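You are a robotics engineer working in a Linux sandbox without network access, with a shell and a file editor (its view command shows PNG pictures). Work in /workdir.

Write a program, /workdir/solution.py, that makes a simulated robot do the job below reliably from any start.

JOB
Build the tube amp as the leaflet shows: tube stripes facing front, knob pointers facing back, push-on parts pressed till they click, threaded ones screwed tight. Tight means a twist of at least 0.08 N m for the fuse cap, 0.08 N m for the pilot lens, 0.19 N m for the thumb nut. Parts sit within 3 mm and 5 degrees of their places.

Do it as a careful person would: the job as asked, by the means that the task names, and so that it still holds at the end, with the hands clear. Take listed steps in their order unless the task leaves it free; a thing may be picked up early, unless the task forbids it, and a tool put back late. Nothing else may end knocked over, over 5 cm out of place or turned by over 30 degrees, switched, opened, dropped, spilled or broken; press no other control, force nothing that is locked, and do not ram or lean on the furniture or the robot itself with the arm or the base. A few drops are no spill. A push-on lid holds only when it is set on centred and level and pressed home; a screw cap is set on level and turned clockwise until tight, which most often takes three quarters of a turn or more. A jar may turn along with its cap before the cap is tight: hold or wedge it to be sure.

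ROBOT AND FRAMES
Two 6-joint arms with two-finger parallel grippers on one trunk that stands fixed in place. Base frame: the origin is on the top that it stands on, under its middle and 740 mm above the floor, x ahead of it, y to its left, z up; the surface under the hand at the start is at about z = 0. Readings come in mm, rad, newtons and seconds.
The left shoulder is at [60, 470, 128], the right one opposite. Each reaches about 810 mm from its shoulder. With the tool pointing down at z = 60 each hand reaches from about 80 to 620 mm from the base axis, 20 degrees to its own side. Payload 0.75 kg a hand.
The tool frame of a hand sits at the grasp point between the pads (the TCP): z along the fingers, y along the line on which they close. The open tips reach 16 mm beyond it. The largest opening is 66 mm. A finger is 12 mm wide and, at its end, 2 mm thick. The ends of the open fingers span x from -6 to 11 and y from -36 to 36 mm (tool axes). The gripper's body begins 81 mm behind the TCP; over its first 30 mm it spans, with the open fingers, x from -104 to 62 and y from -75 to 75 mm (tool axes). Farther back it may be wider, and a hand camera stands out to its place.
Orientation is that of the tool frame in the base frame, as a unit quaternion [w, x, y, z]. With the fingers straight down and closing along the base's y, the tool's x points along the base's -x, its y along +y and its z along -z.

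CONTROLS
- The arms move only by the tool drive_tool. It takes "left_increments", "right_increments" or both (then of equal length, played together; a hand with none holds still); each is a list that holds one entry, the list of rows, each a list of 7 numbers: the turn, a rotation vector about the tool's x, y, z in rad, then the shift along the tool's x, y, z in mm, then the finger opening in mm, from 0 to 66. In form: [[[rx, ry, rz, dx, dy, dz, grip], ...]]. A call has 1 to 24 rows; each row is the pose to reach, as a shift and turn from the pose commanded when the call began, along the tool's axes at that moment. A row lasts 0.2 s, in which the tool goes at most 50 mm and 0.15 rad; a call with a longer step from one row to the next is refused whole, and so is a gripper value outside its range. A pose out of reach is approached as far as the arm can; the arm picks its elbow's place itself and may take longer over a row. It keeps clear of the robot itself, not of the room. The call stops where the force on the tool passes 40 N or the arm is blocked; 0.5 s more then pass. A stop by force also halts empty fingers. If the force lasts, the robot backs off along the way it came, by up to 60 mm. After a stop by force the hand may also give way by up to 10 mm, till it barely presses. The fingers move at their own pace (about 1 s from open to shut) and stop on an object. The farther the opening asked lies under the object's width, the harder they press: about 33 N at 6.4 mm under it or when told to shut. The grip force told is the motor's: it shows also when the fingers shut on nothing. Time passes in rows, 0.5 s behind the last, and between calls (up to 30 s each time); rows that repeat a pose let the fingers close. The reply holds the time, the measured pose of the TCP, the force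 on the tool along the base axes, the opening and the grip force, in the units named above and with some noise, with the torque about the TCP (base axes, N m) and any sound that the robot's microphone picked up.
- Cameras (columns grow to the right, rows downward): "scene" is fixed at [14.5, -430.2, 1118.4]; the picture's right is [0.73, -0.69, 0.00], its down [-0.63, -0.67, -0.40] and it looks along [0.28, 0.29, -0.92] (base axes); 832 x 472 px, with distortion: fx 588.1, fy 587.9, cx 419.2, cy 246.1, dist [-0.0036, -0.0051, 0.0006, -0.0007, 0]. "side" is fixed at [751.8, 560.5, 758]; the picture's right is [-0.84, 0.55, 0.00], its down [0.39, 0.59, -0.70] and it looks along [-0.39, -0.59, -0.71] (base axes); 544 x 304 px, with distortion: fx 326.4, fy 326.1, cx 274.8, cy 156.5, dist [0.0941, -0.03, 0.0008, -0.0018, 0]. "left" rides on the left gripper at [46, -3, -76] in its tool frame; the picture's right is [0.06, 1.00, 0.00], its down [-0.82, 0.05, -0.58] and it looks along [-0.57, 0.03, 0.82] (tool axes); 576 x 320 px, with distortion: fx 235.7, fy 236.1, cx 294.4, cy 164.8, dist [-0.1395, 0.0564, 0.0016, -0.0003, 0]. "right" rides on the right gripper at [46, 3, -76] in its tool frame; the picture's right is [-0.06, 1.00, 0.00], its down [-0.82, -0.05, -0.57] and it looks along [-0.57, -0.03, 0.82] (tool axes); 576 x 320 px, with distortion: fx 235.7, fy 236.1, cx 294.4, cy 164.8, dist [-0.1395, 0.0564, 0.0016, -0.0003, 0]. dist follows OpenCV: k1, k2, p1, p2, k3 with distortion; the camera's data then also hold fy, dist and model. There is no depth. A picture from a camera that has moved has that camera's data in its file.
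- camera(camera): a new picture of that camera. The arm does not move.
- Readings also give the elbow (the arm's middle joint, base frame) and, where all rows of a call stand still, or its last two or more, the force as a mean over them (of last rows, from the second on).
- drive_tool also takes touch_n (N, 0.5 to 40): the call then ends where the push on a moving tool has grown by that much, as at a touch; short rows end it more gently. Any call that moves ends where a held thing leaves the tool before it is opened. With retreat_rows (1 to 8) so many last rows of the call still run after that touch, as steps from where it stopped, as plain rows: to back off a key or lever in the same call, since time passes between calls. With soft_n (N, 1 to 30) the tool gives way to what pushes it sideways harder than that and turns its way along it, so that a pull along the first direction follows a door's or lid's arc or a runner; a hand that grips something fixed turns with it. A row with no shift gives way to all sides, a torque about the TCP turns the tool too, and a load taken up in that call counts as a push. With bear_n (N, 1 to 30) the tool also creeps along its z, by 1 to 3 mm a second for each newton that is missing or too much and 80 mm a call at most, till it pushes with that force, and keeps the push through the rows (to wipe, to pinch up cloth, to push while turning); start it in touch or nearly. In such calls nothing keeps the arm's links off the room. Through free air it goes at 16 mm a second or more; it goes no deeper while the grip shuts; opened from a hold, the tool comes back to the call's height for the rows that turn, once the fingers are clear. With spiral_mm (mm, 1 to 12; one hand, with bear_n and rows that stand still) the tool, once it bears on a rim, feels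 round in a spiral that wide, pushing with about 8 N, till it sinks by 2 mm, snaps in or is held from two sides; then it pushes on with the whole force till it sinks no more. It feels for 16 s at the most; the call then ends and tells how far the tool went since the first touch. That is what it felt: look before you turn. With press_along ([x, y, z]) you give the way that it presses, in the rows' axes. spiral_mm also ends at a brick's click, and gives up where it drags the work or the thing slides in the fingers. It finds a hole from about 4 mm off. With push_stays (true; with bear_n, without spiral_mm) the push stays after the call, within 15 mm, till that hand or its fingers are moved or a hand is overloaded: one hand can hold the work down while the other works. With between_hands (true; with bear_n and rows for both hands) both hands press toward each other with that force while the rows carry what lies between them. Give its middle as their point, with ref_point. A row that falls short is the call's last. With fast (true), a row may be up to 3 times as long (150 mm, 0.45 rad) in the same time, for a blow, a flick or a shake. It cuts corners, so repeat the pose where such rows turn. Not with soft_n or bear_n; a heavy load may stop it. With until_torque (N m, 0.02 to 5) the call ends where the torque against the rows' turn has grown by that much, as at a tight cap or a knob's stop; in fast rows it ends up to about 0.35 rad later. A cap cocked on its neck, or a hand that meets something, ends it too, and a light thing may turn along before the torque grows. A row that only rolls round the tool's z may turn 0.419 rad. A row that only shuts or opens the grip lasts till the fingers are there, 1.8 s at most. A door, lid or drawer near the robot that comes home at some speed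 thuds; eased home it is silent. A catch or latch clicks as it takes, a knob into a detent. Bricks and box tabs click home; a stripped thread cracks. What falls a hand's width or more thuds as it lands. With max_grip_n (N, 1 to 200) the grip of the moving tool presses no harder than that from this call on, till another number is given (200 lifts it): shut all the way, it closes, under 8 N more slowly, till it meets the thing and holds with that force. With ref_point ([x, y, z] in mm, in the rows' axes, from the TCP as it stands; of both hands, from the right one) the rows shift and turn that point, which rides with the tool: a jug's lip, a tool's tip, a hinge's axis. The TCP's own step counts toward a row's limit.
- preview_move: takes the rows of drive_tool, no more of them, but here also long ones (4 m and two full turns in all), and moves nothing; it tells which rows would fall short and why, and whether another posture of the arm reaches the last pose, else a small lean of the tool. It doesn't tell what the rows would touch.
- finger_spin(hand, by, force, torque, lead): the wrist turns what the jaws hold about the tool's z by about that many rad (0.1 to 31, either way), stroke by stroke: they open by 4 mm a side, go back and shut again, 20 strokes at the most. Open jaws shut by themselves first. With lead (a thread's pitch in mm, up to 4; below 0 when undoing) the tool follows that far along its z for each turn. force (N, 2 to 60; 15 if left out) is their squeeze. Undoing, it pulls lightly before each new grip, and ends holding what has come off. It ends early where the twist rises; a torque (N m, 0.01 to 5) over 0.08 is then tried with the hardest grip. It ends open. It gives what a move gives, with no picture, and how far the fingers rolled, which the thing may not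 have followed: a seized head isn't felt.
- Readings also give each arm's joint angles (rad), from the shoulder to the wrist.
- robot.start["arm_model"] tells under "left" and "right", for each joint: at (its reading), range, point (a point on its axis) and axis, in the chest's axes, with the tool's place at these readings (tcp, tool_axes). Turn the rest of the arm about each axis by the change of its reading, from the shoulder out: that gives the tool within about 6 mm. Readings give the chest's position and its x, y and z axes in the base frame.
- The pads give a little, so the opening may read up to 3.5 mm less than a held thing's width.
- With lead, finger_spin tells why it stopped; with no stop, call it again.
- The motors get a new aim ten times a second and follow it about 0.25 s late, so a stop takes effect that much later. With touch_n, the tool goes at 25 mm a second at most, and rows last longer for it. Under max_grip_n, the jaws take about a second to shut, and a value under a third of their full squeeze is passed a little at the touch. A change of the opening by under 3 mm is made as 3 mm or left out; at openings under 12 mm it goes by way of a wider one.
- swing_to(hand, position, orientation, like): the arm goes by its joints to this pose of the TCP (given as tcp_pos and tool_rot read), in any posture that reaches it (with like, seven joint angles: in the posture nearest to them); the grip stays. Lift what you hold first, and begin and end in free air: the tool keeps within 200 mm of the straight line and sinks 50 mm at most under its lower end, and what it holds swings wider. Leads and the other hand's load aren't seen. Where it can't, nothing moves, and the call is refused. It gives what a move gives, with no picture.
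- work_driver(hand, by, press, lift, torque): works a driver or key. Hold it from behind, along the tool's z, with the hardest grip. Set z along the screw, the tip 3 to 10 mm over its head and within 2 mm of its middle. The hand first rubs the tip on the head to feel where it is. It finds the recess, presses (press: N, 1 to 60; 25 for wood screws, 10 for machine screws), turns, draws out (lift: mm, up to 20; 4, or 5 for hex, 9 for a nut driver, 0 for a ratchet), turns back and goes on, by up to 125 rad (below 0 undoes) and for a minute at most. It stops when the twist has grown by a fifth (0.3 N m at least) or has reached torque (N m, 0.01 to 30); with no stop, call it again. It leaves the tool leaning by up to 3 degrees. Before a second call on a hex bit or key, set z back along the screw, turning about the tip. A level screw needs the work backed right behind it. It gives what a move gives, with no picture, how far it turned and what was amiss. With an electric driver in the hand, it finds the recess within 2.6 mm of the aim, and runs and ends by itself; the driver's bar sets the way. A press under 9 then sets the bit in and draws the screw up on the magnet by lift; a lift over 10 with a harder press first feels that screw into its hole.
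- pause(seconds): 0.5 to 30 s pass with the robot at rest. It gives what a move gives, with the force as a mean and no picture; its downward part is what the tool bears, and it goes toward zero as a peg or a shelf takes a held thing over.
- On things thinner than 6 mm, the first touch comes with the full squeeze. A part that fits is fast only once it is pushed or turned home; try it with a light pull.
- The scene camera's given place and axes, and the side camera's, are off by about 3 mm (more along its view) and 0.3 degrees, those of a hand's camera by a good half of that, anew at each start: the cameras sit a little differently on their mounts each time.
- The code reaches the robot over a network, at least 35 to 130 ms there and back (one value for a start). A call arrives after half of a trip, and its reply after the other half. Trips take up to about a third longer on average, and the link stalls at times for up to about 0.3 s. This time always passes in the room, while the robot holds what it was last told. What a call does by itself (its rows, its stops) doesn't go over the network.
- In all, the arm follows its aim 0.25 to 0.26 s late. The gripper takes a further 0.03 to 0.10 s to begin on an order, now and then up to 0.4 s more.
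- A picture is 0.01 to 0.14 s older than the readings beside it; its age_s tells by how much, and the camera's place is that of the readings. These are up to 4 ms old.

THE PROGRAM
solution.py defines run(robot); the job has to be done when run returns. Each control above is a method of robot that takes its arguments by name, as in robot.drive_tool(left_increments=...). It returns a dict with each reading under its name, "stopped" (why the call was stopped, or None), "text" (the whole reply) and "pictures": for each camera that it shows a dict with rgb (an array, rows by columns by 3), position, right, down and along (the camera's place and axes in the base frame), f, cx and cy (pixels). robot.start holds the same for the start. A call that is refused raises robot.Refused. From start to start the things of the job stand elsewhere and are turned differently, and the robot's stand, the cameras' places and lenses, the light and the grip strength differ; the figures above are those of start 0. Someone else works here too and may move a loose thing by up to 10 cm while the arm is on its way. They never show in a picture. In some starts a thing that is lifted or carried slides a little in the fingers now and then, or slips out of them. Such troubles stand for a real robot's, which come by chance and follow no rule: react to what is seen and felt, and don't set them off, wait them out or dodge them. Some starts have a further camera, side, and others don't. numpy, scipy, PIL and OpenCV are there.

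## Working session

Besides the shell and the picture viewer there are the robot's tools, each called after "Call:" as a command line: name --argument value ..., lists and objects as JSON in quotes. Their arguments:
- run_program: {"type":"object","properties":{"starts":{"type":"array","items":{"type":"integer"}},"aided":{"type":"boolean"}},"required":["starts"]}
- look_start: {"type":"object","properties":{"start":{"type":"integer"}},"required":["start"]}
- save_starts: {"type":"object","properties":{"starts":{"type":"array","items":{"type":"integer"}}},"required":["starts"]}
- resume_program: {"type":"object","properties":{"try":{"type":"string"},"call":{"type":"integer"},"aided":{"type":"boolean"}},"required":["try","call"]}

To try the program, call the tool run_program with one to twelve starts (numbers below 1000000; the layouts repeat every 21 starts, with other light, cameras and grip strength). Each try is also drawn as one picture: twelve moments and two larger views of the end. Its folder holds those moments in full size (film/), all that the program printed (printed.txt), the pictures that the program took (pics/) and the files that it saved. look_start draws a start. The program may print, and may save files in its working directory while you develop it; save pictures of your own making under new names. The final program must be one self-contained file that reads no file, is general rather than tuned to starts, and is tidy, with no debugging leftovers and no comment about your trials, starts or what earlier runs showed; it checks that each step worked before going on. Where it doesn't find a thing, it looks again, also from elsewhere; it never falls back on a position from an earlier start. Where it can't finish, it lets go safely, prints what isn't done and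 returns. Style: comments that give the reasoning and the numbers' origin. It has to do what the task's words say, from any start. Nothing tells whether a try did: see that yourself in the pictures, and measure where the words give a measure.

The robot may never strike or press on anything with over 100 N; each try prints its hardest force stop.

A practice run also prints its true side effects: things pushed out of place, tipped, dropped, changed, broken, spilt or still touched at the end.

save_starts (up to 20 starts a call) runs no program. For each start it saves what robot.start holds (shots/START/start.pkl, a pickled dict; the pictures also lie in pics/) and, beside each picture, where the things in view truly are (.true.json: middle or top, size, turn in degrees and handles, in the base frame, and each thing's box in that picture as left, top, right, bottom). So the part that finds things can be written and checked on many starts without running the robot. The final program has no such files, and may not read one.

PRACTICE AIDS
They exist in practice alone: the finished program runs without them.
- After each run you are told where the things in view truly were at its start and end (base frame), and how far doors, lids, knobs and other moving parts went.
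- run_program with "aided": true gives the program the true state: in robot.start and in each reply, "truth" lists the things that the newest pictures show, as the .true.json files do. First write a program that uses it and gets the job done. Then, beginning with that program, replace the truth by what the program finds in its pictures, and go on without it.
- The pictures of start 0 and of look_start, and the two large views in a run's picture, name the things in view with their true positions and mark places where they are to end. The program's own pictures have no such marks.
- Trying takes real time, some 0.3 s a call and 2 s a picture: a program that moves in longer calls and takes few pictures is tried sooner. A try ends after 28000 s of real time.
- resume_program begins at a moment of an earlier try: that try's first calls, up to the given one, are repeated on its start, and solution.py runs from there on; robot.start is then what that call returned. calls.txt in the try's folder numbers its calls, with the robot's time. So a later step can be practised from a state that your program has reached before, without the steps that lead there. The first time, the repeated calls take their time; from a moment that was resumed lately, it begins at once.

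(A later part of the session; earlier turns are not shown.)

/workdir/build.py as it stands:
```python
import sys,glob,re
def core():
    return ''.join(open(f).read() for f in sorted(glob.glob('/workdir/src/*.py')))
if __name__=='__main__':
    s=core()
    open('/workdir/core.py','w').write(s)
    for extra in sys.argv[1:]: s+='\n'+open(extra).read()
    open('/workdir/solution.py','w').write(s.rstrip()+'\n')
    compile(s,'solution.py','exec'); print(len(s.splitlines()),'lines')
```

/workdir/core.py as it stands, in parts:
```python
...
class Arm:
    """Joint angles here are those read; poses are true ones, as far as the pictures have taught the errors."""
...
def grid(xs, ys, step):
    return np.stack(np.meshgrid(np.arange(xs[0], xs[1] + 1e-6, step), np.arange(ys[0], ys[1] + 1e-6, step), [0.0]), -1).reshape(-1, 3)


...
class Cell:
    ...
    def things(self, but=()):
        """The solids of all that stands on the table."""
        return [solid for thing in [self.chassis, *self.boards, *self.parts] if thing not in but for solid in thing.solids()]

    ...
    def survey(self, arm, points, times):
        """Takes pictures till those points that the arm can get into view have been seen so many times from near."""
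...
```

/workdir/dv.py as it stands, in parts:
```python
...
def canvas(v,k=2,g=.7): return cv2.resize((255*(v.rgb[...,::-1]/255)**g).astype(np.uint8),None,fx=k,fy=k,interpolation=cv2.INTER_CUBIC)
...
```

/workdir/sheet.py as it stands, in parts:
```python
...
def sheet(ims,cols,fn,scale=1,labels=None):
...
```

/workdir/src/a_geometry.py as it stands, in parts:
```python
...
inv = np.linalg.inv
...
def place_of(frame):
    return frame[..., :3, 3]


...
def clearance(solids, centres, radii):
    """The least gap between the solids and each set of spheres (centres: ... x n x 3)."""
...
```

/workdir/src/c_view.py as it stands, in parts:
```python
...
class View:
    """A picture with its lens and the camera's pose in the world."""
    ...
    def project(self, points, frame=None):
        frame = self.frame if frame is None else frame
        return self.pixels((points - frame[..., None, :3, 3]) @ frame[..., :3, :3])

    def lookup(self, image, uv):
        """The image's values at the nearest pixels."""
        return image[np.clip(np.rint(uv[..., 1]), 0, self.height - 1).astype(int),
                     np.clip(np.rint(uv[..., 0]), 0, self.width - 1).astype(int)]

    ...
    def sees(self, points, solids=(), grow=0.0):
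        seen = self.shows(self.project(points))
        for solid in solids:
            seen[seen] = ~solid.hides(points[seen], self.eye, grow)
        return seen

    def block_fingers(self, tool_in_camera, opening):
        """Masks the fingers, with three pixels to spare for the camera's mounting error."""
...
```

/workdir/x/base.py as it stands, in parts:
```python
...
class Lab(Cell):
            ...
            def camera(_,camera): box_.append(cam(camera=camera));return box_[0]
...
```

```bash
cd /workdir && cat x/base.py x/e5.py x/e6.py dv.py sheet.py tt.py; ls runs | tail -30; ls start0/pics
```

```text
import pickle,time
np.set_printoptions(precision=1,suppress=True,linewidth=200)
LOG=[]
def things(r):
    t=r['truth']; return t if isinstance(t,list) else t['things']
class P0:
    def __init__(s,t):
        s.name=t['name'];s.size=np.array(t['size']);s.held=False;s.set(t)
    def set(s,t):
        s.t=t;s.frame=pose(t['centre'])@turn(Z,rad(t['yaw']))
        if t['tilt']>45: s.frame=s.frame@turn(Y,np.pi/2)
    def solids(s): return [] if s.held else [Solid(s.frame,s.size/2,s.name!='tube guard')]
    def spheres(s):
        r=s.size[0]/2;h=s.size[2]/2
        if s.name=='tube guard': return np.array([(x,y,0,8) for x in np.linspace(-112,112,15) for y in(-16,0,16)])
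        return np.array([(0,0,z,min(r,h)) for z in np.linspace(-max(h-r,0),max(h-r,0),5)])
def extra(r):
    L=[l for l in r['text'].split('\n') if not l.startswith(('left_','right_','time','chest','truth','stops so')) and 'joints allow' not in l]
    return ' | '.join(l[:400].split('; the commanded')[0] for l in L if l.strip())
def say(a,tag): print(f"  {tag}: t={a.reply['time']} tcp={place_of(a.tool)} w={a.width} F={a.force} T={np.array(a.reply[a.side+'_wrist_torque'])*100} {extra(a.reply)}")
class Resumed:
    def __init__(s,robot):
        s.r=robot;st=dict(robot.pause(seconds=2));P={}
        for c in('left','right','scene'): r=robot.camera(camera=c);P.update(r['pictures'])
        if 'truth' in r: st['truth']=r['truth']
        st['pictures']=P;st['arm_model']={h:{'point':[0,[60,y,0]]} for h,y in(('left',470),('right',-470))};s.start=st
    def __getattr__(s,n): return getattr(s.r,n)
class Lab(Cell):
    def __init__(s,robot):
        if 'arm_model' not in robot.start or robot.start.get('time',1)>0: robot=Resumed(robot)
        super().__init__(robot); T=things(robot.start)
        t=[x for x in T if x['name']=='amp chassis'][0]
        s.place_chassis(shift(*t['centre'][:2])@turn(Z,rad(t['yaw']))@shift(0,1))
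        s.parts=[P0(x) for x in T if x['name']!='amp chassis']
        s.L,s.R=s.arms
    def named(s,n): return [p for p in s.parts if p.name==n]
    def refresh(s,r=None):
        r=r or s.robot.camera(camera='scene');T=things(r)
        for p in s.parts:
            same=[q for q in s.parts if q.name==p.name];ts=[t for t in T if t['name']==p.name]
            if len(ts)==len(same): p.set(ts[same.index(p)])
    def look(s,arm,tag=''):
        cam=s.robot.camera;box_=[]
        class Rb:
            def camera(_,camera): box_.append(cam(camera=camera));return box_[0]
        rb=arm.robot;arm.robot=Rb()
        try: v=super().look(arm)
        finally: arm.robot=rb
        s.refresh(box_[0])
        LOG.append(dict(tag=tag,side=arm.side,pic=box_[0]['pictures'][arm.side],frame=v.frame,tool=v.tool,width=arm.width,truth=things(box_[0]),chassis=s.chassis,tracked=v.tracked,err=[(a.errors,a.doubt) for a in s.arms]))
        return v
    def scene(s,tag='',c='scene'):
        r=s.robot.camera(camera=c);s.refresh(r);LOG.append(dict(tag=tag,side=c,pic=r['pictures'][c],truth=things(r),chassis=s.chassis))
    def go(s,arm,T,load=None,but=()):
        q=arm.joints_for(T);assert joint_slack(q)>-0.05,q
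        st=arm.follow(s.route(arm,q,s.solids(but),load),rest=1)
        if st: say(arm,'route');raise Trouble(st)
    def park(s,arm): s.go(arm,shift(200,np.sign(arm.shoulder[1])*560,300)@HAND_DOWN)
    def calibrate(s,arm,n=7):
        rng=s.random;N=1500
        tgt=apply(s.chassis,np.c_[rng.uniform(-80,100,N),rng.uniform(-70,20,N),np.full(N,PLATE)])
        az=rng.uniform(0,7,N);R=pose(rotation=rotation(np.c_[np.cos(az),np.sin(az),0*az]*rad(rng.uniform(0,55,N))[:,None]))@turn(Z,rng.uniform(0,7,N))@HAND_DOWN
        cam=R@arm.mount;T=pose(tgt-axis_of(cam)*rng.uniform(170,300,N)[:,None]-place_of(cam))@R;q=arm.joints_for(T)
        q=q[(joint_slack(q)>0.05)&(axis_of(cam)[:,2]<-0.6)&(place_of(T)[:,2]>170)];q=q[s.gaps(arm,q,66,s.solids())>=25][:120]
        for i in range(n):
            here=arm.joints;sc=[]
            for x in q:
                arm.joints=x;A=arm.error_slopes();C=A@arm.doubt@A.T;sc.append(np.linalg.slogdet(np.eye(6)+inv(spread(.15,.5))@C)[1]-0.25*np.abs(x-here).max())
            arm.joints=here;arm.follow(s.route(arm,q[np.argmax(sc)],s.solids()),rest=1);s.look(arm,'cal')
    def best(s,arm,frame,h,beta,opening,but,psis=range(0,360,10),x0=2.5,both=None):
        psis=np.array(list(psis));G=shift(0,0,h)@turn(Z,rad(psis))@turn(Y,rad(beta))@HAND_DOWN@shift(-x0)
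        sc=0
        for F in [frame]+([both] if both is not None else []):
            q=arm.joints_for(F@G);sl=np.minimum(joint_slack(q),joint_slack(arm.joints_for(shift(0,0,30)@F@G@shift(0,0,-30))));q=np.nan_to_num(q)
            g=s.gaps(arm,q,opening,s.solids(but));sc=sc+np.where(sl>0,np.minimum(g,12)+20*np.minimum(sl,.4)-100*(g<1),-1e3)
        k=np.argmax(sc);return G[k] if sc[k]>-50 else None
    def pick(s,arm,part,G,force=200,opening=None,lift=45):
        T=part.frame@G;arm.opening=opening or min(part.size[1]+18,66)
        s.go(arm,shift(0,0,15)@T@shift(0,0,-45));s.look(arm,'pre '+part.name);T=part.frame@G
        arm.glide(T@shift(0,0,-25));t=arm.reply['time'];arm.settle(T)
        arm.set_fingers(0,max_grip_n=force);say(arm,'grip');part.held=True
        part.hold=inv(arm.tool)@part.frame
        arm.glide(shift(0,0,lift)@arm.tool,step=8);s.look(arm,'held '+part.name)
    def inhand(s,arm,part):
        e=arm.tool@part.hold;print('  inhand err',np.array(part.t['centre'])-place_of(e),'yaw',round(np.degrees(wrap(rad(part.t['yaw'])-yaw_of(e))),1),'tilt',part.t['tilt'],round(np.degrees(angle_between(axis_of(e),Z)),1))
    def load(s,part): sp=part.spheres();return np.c_[apply(part.hold,sp[:,:3]),sp[:,3]]
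    def rel(s,part):
        return f"{part.name} at {apply(inv(s.chassis),[part.t['centre']])[0]} yaw {np.degrees(wrap(rad(part.t['yaw'])-yaw_of(s.chassis))):.0f} tilt {part.t['tilt']}"
    def press(s,arm,n,rows=8,**kw):
        d=arm.tool[:3,:3].T@-Z;arm.drive(np.zeros((rows,6)),bear_n=n,press_along=d.tolist(),**kw);arm.friction=SAG.copy();say(arm,f'bear {n} {kw}')
    def release(s,arm,part,up=50):
        arm.set_fingers(arm.width+16);part.held=False;arm.glide(shift(0,0,up)@arm.tool@shift(0,0,-10));s.look(arm,'after '+part.name);print('  =>',s.rel(part))
def run(robot):
    import os;print(os.getcwd(),os.path.exists('/workdir/core.py'))
    try: run2(robot)
    finally: pickle.dump(LOG,open('log.pkl','wb'))
def put(c,arm,p,seat,top,G2=None,off=(0,0,0),spiral=4,forces=(12,18,24),up=60):
    c.look(arm,'held');p.hold[:3,3]=apply(inv(arm.tool),[p.t['centre']])[0] if 0 else p.hold[:3,3]
    goal=c.chassis@shift(seat[0]+off[0],seat[1]+off[1],top+p.size[2]/2)@turn(Z,rad(off[2]))
    if G2 is not None: goal=goal@G2@p.hold
    T=goal@inv(p.hold)
    c.go(arm,shift(0,0,25)@T,c.load(p));c.look(arm,'hover '+p.name)
    p.hold[:3,3]=apply(inv(arm.tool),[p.t['centre']])[0];T=goal@inv(p.hold);tip=apply(p.hold,[[0,0,-p.size[2]/2]])[0]
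    arm.glide(shift(0,0,12)@T);t=arm.reply['time'];arm.settle(shift(0,0,4)@T,tip);c.look(arm,'near '+p.name);print('  ',c.rel(p))
    ok=False
    for k,n in enumerate(forces):
        c.press(arm,n,rows=4 if spiral and k==0 else 10,**({'spiral_mm':spiral} if spiral and k==0 else {}));ok='snap' in arm.reply['text'];c.look(arm,'pressed');print('     ',c.rel(p)[len(p.name):])
        if ok: break
    c.release(arm,p,up);return ok
def tips(c,arm,p,beta,opening,forces=(15,22,30,0)):
    F=pose(p.t['centre']);G=c.best(arm,F,p.size[2]/2+3,beta,opening,[p],x0=2)
    if G is None: return
    T=F@G@shift(0,0,-TIP);arm.opening=opening;c.go(arm,shift(0,0,25)@T);arm.glide(shift(0,0,8)@T);arm.settle(T,(2,0,TIP))
    for n in forces:
        if n: c.press(arm,n,rows=10)
        else: arm.glide(shift(0,0,-14)@arm.tool,step=1);say(arm,'push')
        ok='snap' in arm.reply['text'];c.look(arm,'tips');print('  ',c.rel(p))
        if ok: break
    arm.glide(shift(0,0,40)@arm.tool);c.look(arm,'after tips');print('  =>',c.rel(p))

def straight(c,arm,p,point,goal,forces=(8,14,20,26,30,30)):
    drift=np.zeros(3)
    for k,n in enumerate(forces):
        off=goal-apply(arm.tool,[point])[0];off[2]=0
        if k==0: off*=0
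        Rm=arm.tool[:3,:3].T;row=np.r_[0,0,0,Rm@off*1.3]
        arm.drive(np.array([row/2]+[row]*7),bear_n=n,press_along=(Rm@-Z).tolist(),push_stays=True);arm.friction=SAG.copy()
        say(arm,f'straight {n} {(apply(arm.tool,[point])[0]-goal)[:2]}');ok='snap' in arm.reply['text'];c.refresh(arm.reply);print('     ',c.rel(p)[len(p.name):])
        if ok: return True
def tips2(c,arm,p,beta,opening):
    F=pose(p.t['centre']);G=c.best(arm,F,p.size[2]/2+3+TIP*np.cos(rad(beta)),beta,opening,[p],x0=2)
    if G is None: print('no pose');return
    G=shift(0,0,-TIP*np.cos(rad(beta)))@G
    T=F@G@shift(0,0,-TIP);arm.opening=opening;c.go(arm,shift(0,0,25)@T);arm.glide(shift(0,0,8)@T);arm.settle(T,(2,0,TIP))
    if not straight(c,arm,p,(2,0,TIP),place_of(F)):
        arm.glide(shift(0,0,-6)@arm.tool,step=.5);say(arm,'push');c.refresh();print(c.rel(p))
    arm.glide(shift(0,0,40)@arm.tool);c.look(arm,'after tips');print('  =>',c.rel(p))
def manual(c,name,centre,size):
    p=P0(dict(name=name,centre=centre,size=size,yaw=0,tilt=0));c.parts.append(p);return p
def tq(a,tag,S=None):
    r=a.reply;T=np.array(r[a.side+'_wrist_torque']);Tr=joint_frames(a.shoulder,a.joints)[-1];print(f"  {tag}: p={place_of(a.tool)-(0 if S is None else np.r_[S[:2],0])} w={a.width} F={a.force} Tz={T@axis_of(Tr):.3f} q6={a.joints[5]:.2f} {extra(r)}")
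def roll(a,ang,**kw):
    n=int(np.ceil(abs(ang)/.2));rows=np.zeros((n,6));rows[:,2]=np.linspace(0,ang,n+1)[1:];return a.drive(rows,**kw)
def sweep(c,arm,T,but):
    q=arm.joints_for(T);qs=np.tile(q,(59,1));qs[:,5]=np.linspace(-2.9,2.9,59);ok=c.gaps(arm,qs,34,c.solids(but))>2
    runs=[list(g) for k,g in itertools.groupby(range(59),lambda i:ok[i]) if k];r=max(runs,key=len);print('sweep',qs[r[0],5],qs[r[-1],5]);return qs[r[0]],qs[r[-1]]
def run2(robot):
    c=Lab(robot);L,R=c.L,c.R
    c.park(L);c.calibrate(R,7)
    p=manual(c,'lens',[330.5,-371.75,20.2],[24,24,8.3])
    S=c.chassis@shift(*LENS_AT,LENS_TOP+8+4.15);s=place_of(S)
    G=c.best(R,p.frame,8,0,40,[p],both=None,psis=[0,10,-10],x0=0)
    c.pick(R,p,G,force=15,opening=42)
    qa,qb=sweep(c,R,pose(s)@shift(0,0,0)@inv(p.hold),[p]);T=R.tool_at(qa);T[:2,3]=s[:2]
    c.go(R,shift(0,0,25)@T,c.load(p));c.look(R,'hover');R.glide(shift(0,0,12)@T);R.settle(shift(0,0,3)@T,(0,0,20));c.look(R,'near');tq(R,'near',s)
    R.drive(np.zeros((8,6)),bear_n=5,push_stays=True);tq(R,'down',s);c.look(R,'down')
    for k in range(6):
        while R.joints[5]<qb[5]-.3:
            roll(R,min(1.05,qb[5]-R.joints[5]),bear_n=5,push_stays=True);tq(R,'roll',s)
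        c.look(R,'stroke');R.friction=SAG.copy();z=place_of(R.tool)[2];T[2,3]=z
        R.opening=34;R.follow([R.joints]*3);R.glide(shift(0,0,25)@R.tool);c.look(R,'open')
        R.follow(np.linspace(R.joints,R.joints_for(shift(0,0,20)@T),20));c.look(R,'back');R.settle(T,across=.7);R.set_fingers(0,max_grip_n=15);tq(R,'grip',s)
def tq(a,tag,S=None):
    r=a.reply;T=np.array(r[a.side+'_wrist_torque']);Tr=joint_frames(a.shoulder,a.joints)[-1];print(f"  {tag}: p={place_of(a.tool)-(0 if S is None else np.r_[S[:2],0])} w={a.width} F={a.force} Tz={T@axis_of(Tr):.3f} q6={a.joints[5]:.2f} {extra(r)}")
def roll(a,ang,**kw):
    n=int(np.ceil(abs(ang)/.3));rows=np.zeros((n,6));rows[:,2]=np.linspace(0,ang,n+1)[1:];return a.drive(rows,**kw)
def loadcal(c,d):
    for a,(e,C) in zip(c.arms,[l for l in pickle.load(open(f'/workdir/runs/{d}/log.pkl','rb')) if 'err' in l][-1]['err']): a.errors,a.doubt=e,C
def run2(robot):
    c=Lab(robot);L,R=c.L,c.R;loadcal(c,'020_start0');s=apply(c.chassis,[(*LENS_AT,0)])[0];T=R.tool;T[:2,3]=s[:2];R.opening=0
    for k in range(5):
        for j in range(2): roll(R,2.05,bear_n=8,push_stays=True);tq(R,'roll',s)
        c.look(R,'stroke');R.friction=SAG.copy()
        R.opening=34;R.follow([R.joints]*3);R.glide(shift(0,0,15)@R.tool);c.look(R,'open')
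        R.follow(np.linspace(R.joints,R.joints_for(shift(0,0,15)@T),20));R.settle(T,across=.7);R.set_fingers(0,max_grip_n=25);tq(R,'grip',s)
    for k in range(4): R.glide(shift(0,0,3)@R.tool);tq(R,'pull',s)
    c.look(R,'stroke')
# offline drawing helpers
from core import *
import pickle,time,glob
from sheet import sheet
np.set_printoptions(precision=2,suppress=True,linewidth=170)
def _u(): pass
def canvas(v,k=2,g=.7): return cv2.resize((255*(v.rgb[...,::-1]/255)**g).astype(np.uint8),None,fx=k,fy=k,interpolation=cv2.INTER_CUBIC)
def mark(im,v,P,c=(0,255,0),k=2,r=1):
    for u in v.project(np.atleast_2d(P)[:,:3]):
        if r: cv2.circle(im,tuple(((u+.5)*k-.5).round().astype(int)),r,c,-1)
        else:
            x,y=((u+.5)*k-.5).round().astype(int)
            if 0<=y<im.shape[0] and 0<=x<im.shape[1]: im[y,x]=c
def wire(s):
    h=s.half
    if s.round: P=np.vstack([ring(0,0,z,h[0],0,40)[:,:3] for z in(-h[2],h[2])])
    else:
        P=[]
        for a in range(3):
            for sg in itertools.product((-1,1),repeat=2):
                t=np.linspace(-1,1,int(h[a]/1.5)+2);P.append(np.insert(np.tile(sg,(len(t),1)).astype(float),a,t,1)*h)
        P=np.vstack(P)
    return apply(s.frame,P)
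def crop(im,v,P,half,k=2):
    u=(v.project(np.atleast_2d(P))[0]*k).astype(int);h=int(half*k)
    return np.pad(im,((h,h),(h,h),(0,0)))[max(u[1],0):max(u[1],0)+2*h,max(u[0],0):max(u[0],0)+2*h]
def readpose(l,h):
    q=l[h+'_tool_rot'];return pose(l[h+'_tcp_pos'],Rotation.from_quat([*q[1:],q[0]]).as_matrix())
import cv2,numpy as np
def sheet(ims,cols,fn,scale=1,labels=None):
    ims=[cv2.resize(i,None,fx=scale,fy=scale,interpolation=cv2.INTER_CUBIC if scale>1 else cv2.INTER_AREA) for i in ims]
    h=max(i.shape[0] for i in ims);w=max(i.shape[1] for i in ims)
    rows=(len(ims)+cols-1)//cols
    out=np.zeros((rows*h,cols*w,3),np.uint8)
    for k,i in enumerate(ims):
        i=np.ascontiguousarray(i)
        if labels is not None: cv2.putText(i,str(labels[k]),(4,16),0,0.55,(0,0,0),3);cv2.putText(i,str(labels[k]),(4,16),0,0.55,(0,255,255),1)
        out[k//cols*h:k//cols*h+i.shape[0],k%cols*w:k%cols*w+i.shape[1]]=i
    cv2.imwrite(fn,out)
import json,glob,sys
def truth(i):
    seen={}
    for c in ('scene','left','right','side'):
        try: t=json.load(open(f'shots/{i}/pics/000_{c}.true.json'))
        except: continue
        for x in t['things']: seen[(x['name'],tuple(x['centre']))]=x
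    return list(seen.values())
if __name__=='__main__':
  for i in list(range(24))+[25]:
    T=truth(i)
    ab={'tube shield':'S','filter capacitor':'C','power tube':'P','rectifier tube':'R','small tube':'t','amp knob':'k'}
    s=f'{i}: '
    for n in ('filter capacitor','tube shield','power tube','rectifier tube'):
        for x in T:
            if x['name']==n: s+=f"{ab[n]}({x['centre'][0]:.0f},{x['centre'][1]:.0f},{x['centre'][2]:.0f} y{x['yaw']:.0f}{' L' if x['tilt']>20 else ''}) "
    oth=set(x['name'] for x in T)-set(ab)-{'amp chassis','tube guard'}
    print(s,oth or '', 'side' if glob.glob(f'shots/{i}/pics/000_side.png') else '')
004_start2
005_start2
006_start15
007_start15
008_start4
009_start2
010_start0
010_start1
010_start9
011_start4
012_start4
013_start4
014_start4
015_start0
016_start4
017_start0
018_start0
019_start0
020_start0
021_start0
022_start1
022_start12
022_start13
022_start14
022_start18
022_start2
022_start3
022_start4
022_start6
022_start7
000_left.json
000_left.png
000_right.json
000_right.png
000_scene.json
000_scene.png
000_side.json
000_side.png
```

View /workdir/start0/pics/000_scene.png

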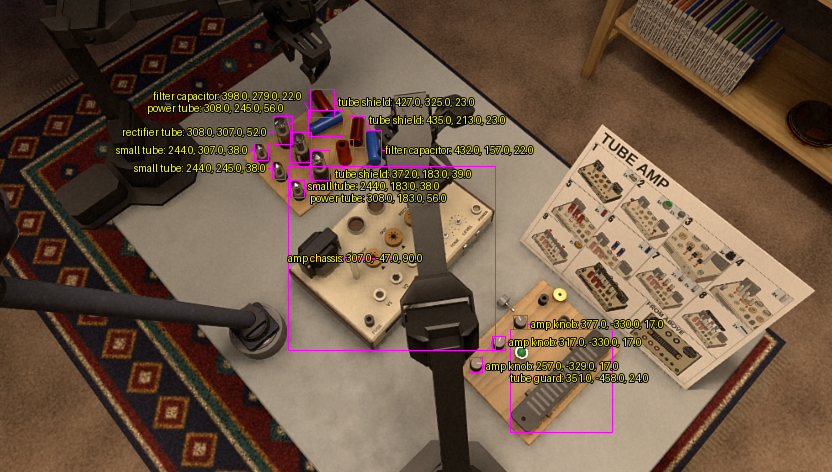

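```bash
cd /workdir && python3 build.py >/dev/null; cat > sv.py <<'E'
from dv import *
def load(n,run='022'):
    d=pickle.load(open(f'runs/{run}_start{n}/survey.pkl','rb'))
    views=[]
    for l in d['log']:
        v=View(l['pic'],l['side'])
        if 'frame' in l:
            v.frame=l['frame'];v.joints=l['joints'];v.tracked=l['tracked']
            a=Arm.__new__(Arm)
        views.append(v)
    class R: start=d['start']
    c=Cell(R)
    for a,(e,C) in zip(c.arms,d['err']): a.errors,a.doubt=e,C
    for s,f in zip([c.chassis,*c.boards],d['stands']): s.frame=f
    for v,l in zip(views,d['log']):
        if v.camera!='scene':
            a=c.arms[v.camera=='right'];v.block_fingers(inv(a.mount),l['width'] or 66)
    T={}
    for t in d['start']['truth'] if isinstance(d['start']['truth'],list) else d['start']['truth']['things']: T[(t['name'],tuple(np.round(t['centre'],0)))]=t
    return c,views,list(T.values()),d
E
cat > t23.py <<'E'
from sv import *
import sys
c,views,T,d=load(int(sys.argv[1]))
ims=[canvas(v,1,.8) for v in views[1:]]
print(len(ims),[int(v.tracked) for v in views[1:]])
sel=[i for i in range(len(ims))]
sheet([ims[i] for i in sel],6,'v/a.png',0.55,labels=[f'{i+1}{views[i+1].camera[0]}{int(views[i+1].tracked)}' for i in sel])
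E
python3 t23.py 2
```

```text
38 [1, 1, 1, 1, 1, 1, 1, 1, 0, 0, 0, 1, 0, 1, 1, 0, 1, 1, 1, 1, 1, 1, 1, 1, 1, 1, 1, 0, 1, 1, 0, 1, 0, 1, 1, 1, 1, 0]
```

View /workdir/v/a.png

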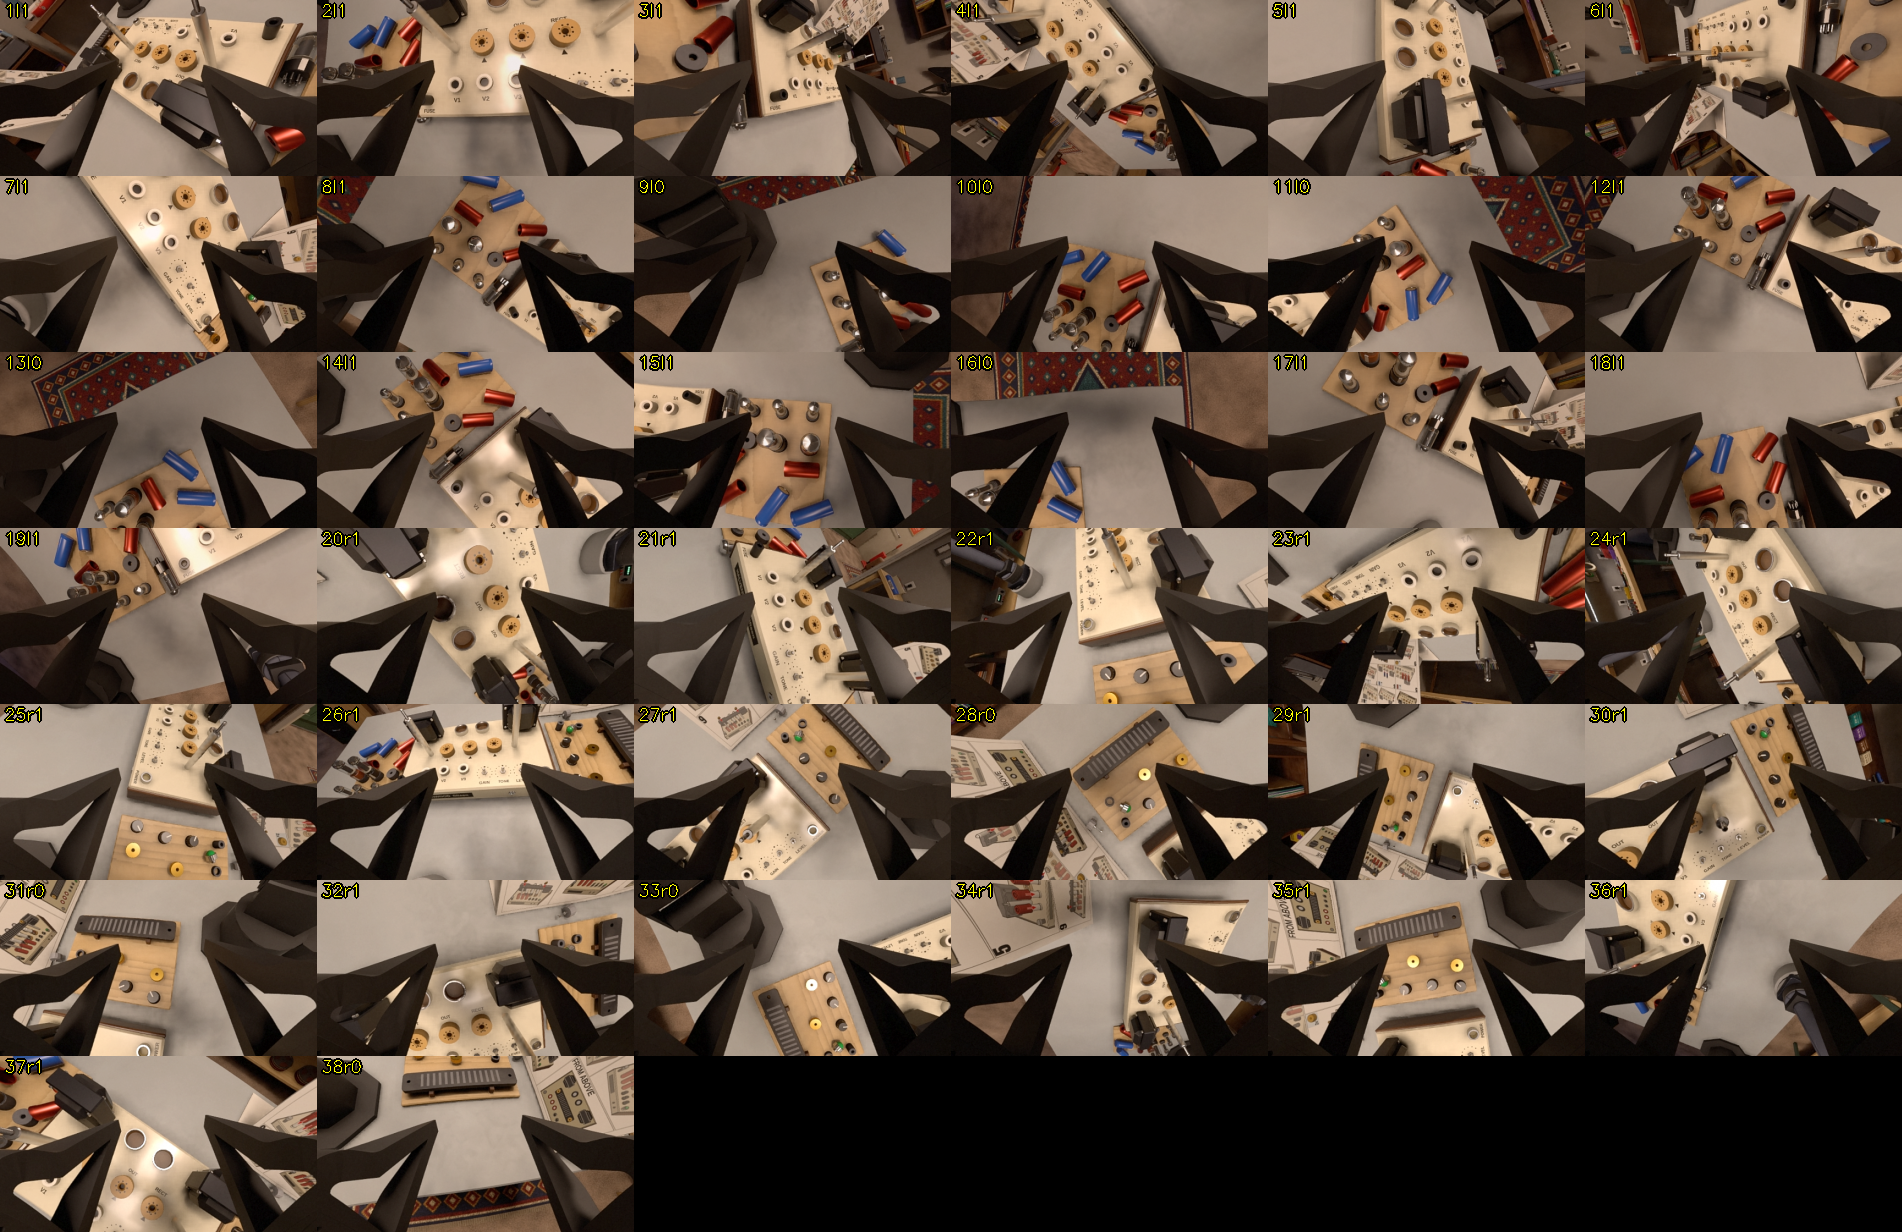

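```bash
cd /workdir && cat > t24.py <<'E'
from sv import *
import sys
c,views,T,d=load(int(sys.argv[1]))
sel=[int(a) for a in sys.argv[2:]]
sheet([canvas(views[i],1,1) for i in sel],2,'v/a.png',1.6,labels=sel)
for t in T: print(t['name'],t['centre'],t['yaw'],t['tilt'],t['size'])
print([place_of(s.frame) for s in [c.chassis,*c.boards]])
E
python3 t24.py 2 8 14 15 28 35 27
```

```text
amp chassis [325.0, -75.0, 90.0] -90.0 0 [368.0, 222.0, 180.0]
tube guard [340.0, -455.0, 24.0] 0.0 0 [236.0, 46.0, 8.0]
small tube [244.0, 307.0, 38.0] -90.0 0 [21.0, 21.0, 55.0]
tube shield [418.0, 159.0, 23.0] -138.0 91 [30.0, 30.0, 62.0]
small tube [244.0, 245.0, 38.0] -90.0 0 [21.0, 21.0, 55.0]
tube shield [352.0, 297.0, 23.0] -177.0 90 [30.0, 30.0, 62.0]
small tube [244.0, 183.0, 38.0] -90.0 0 [21.0, 21.0, 55.0]
tube shield [352.0, 151.0, 23.0] -123.0 91 [30.0, 30.0, 62.0]
power tube [308.0, 245.0, 56.0] -65.0 0 [32.0, 32.0, 92.0]
power tube [242.0, 126.0, 15.0] 91.0 92 [32.0, 32.0, 92.0]
rectifier tube [308.0, 307.0, 52.0] -75.0 0 [32.0, 32.0, 84.0]
filter capacitor [428.0, 249.0, 22.0] -120.0 90 [28.0, 28.0, 76.0]
filter capacitor [429.0, 324.0, 22.0] -155.0 90 [28.0, 28.0, 76.0]
amp knob [247.0, -314.0, 17.0] -143.0 0 [22.0, 22.0, 18.0]
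amp knob [305.0, -327.0, 17.0] -60.0 0 [22.0, 22.0, 18.0]
amp knob [365.0, -327.0, 17.0] -20.0 0 [22.0, 22.0, 18.0]
[array([324., -66.,   0.]), array([332., 254.,   0.]), array([ 340., -384.,    0.])]
```

View /workdir/v/a.png

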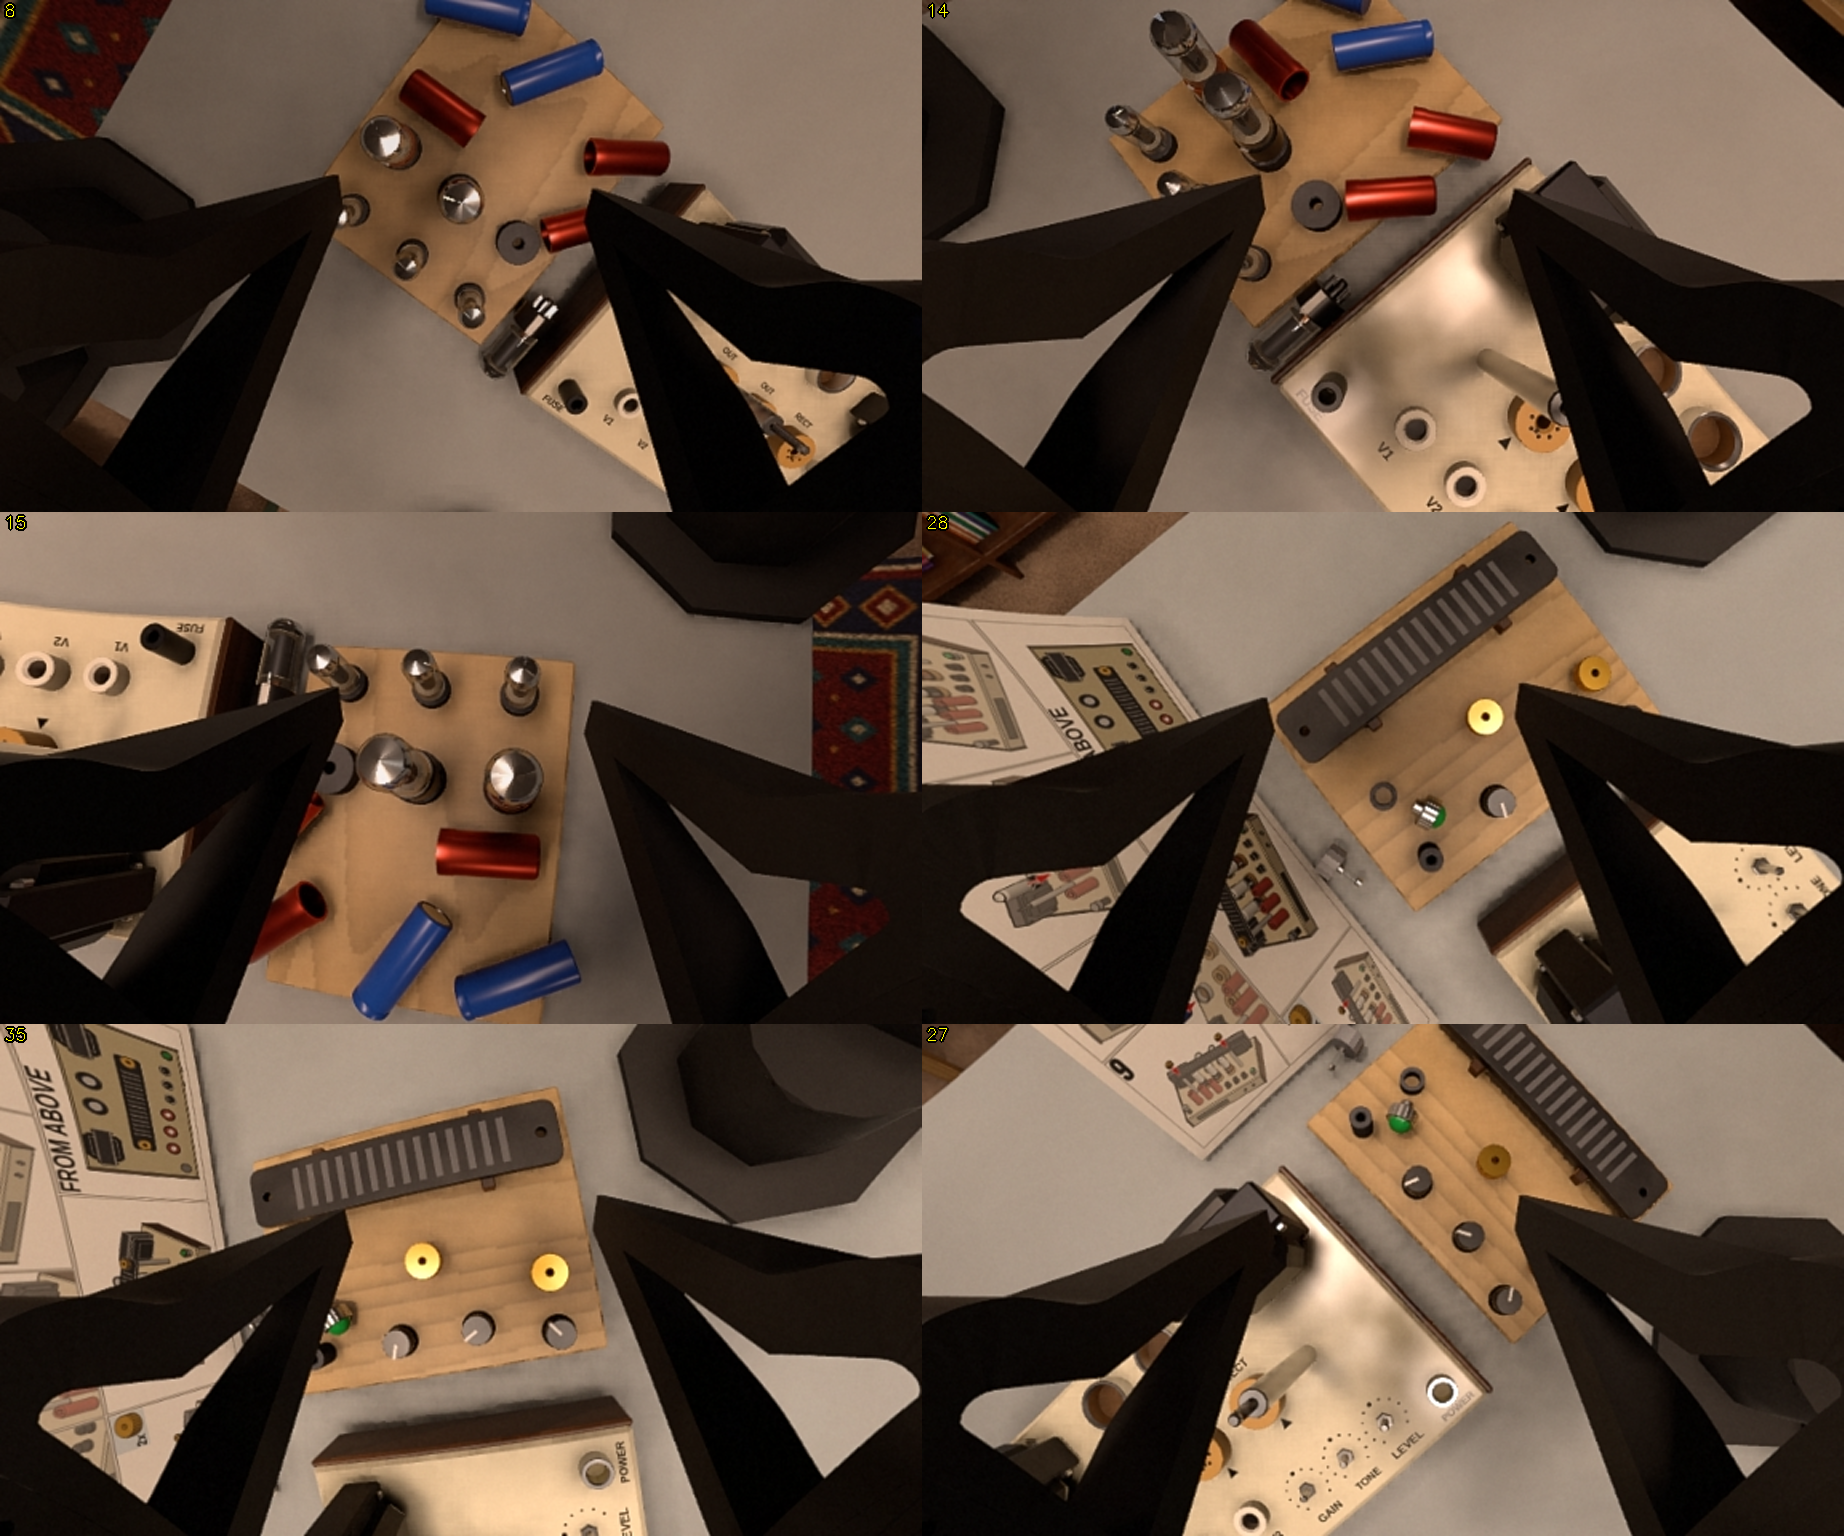

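```bash
cd /workdir && cat > t25.py <<'E'
from sv import *
for n in (1,2,4,6,7,12,13,14,18):
    c,views,T,d=load(n)
    pts=grid((150,480),(-540,540),15);sol=c.things()+c.furniture[1:]
    pts=pts[clearance(sol,pts[:,None],0)>15]
    out=[]
    for cam in('scene','left','right'):
        L=[]
        for v in views:
            if v.camera!=cam: continue
            s=v.sees(pts,sol)
            if s.sum()>40: L.append(np.median(v.lookup(np.log(v.rgb+5),v.project(pts[s])),0))
        L=np.array(L);g=L[:,1];a=L[:,0]-g;b=L[:,2]-g
        out.append(f"{cam} G {np.exp(g.mean()):.0f}±{g.std():.2f} a {a.mean():.2f}±{a.std():.2f} b {b.mean():.2f}±{b.std():.2f}")
    print(n,' | '.join(out))
E
python3 t25.py
```

```text
Traceback (most recent call last):
  File "/workdir/t25.py", line 13, in <module>
    L=np.array(L);g=L[:,1];a=L[:,0]-g;b=L[:,2]-g
                    ~^^^^^
IndexError: too many indices for array: array is 1-dimensional, but 2 were indexed
```

```bash
cd /workdir && sed -i 's/c.furniture\[1:\]/c.furniture[1:3]+c.furniture[4:]/' t25.py && python3 t25.py
```

```text
1 scene G 136±0.00 a 0.12±0.00 b -0.13±0.00 | left G 127±0.09 a 0.14±0.01 b -0.15±0.01 | right G 127±0.09 a 0.12±0.01 b -0.15±0.01
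2 scene G 126±0.00 a 0.14±0.00 b -0.13±0.00 | left G 109±0.16 a 0.16±0.01 b -0.14±0.01 | right G 141±0.08 a 0.11±0.00 b -0.12±0.01
4 scene G 113±0.00 a 0.09±0.00 b -0.09±0.00 | left G 121±0.16 a 0.14±0.02 b -0.13±0.02 | right G 107±0.14 a 0.11±0.01 b -0.09±0.01
6 scene G 113±0.00 a 0.08±0.00 b -0.11±0.00 | left G 113±0.14 a 0.09±0.01 b -0.10±0.01 | right G 128±0.08 a -0.00±0.01 b -0.06±0.01
7 scene G 122±0.00 a 0.12±0.00 b -0.14±0.00 | left G 107±0.14 a 0.13±0.01 b -0.15±0.01 | right G 127±0.10 a 0.10±0.00 b -0.14±0.01
12 scene G 125±0.00 a 0.11±0.00 b -0.14±0.00 | left G 121±0.13 a 0.09±0.01 b -0.10±0.02 | right G 129±0.13 a 0.13±0.00 b -0.13±0.01
13 scene G 100±0.00 a 0.13±0.00 b -0.13±0.00 | left G 125±0.17 a 0.11±0.01 b -0.12±0.01 | right G 107±0.11 a 0.17±0.01 b -0.16±0.01
14 scene G 118±0.00 a 0.07±0.00 b -0.10±0.00 | left G 124±0.14 a 0.11±0.01 b -0.14±0.01 | right G 123±0.11 a 0.08±0.01 b -0.13±0.01
18 scene G 119±0.00 a 0.11±0.00 b -0.16±0.00 | left G 116±0.10 a 0.12±0.01 b -0.16±0.01 | right G 115±0.07 a 0.04±0.00 b -0.12±0.01
```

```bash
cd /workdir && cat > t26.py <<'E'
from sv import *
ims=[]
for n,i in ((2,28),(2,27),(6,-8),(13,-8),(2,14),(18,9)):
    c,views,T,d=load(n);v=views[i]
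    L=cv2.GaussianBlur(np.log(v.rgb+12),(0,0),0.8);a=L[...,0]-L[...,1];b=L[...,2]-L[...,1]
    f=lambda x,lo,hi: cv2.applyColorMap(np.clip((x-lo)/(hi-lo)*255,0,255).astype(np.uint8),cv2.COLORMAP_TURBO)
    ims+=[canvas(v,1,1),f(a,-.5,1.0),f(b,-1.2,.3)]
sheet(ims,3,'v/a.png',1.1)
E
python3 t26.py
```

```text
(no output)
```

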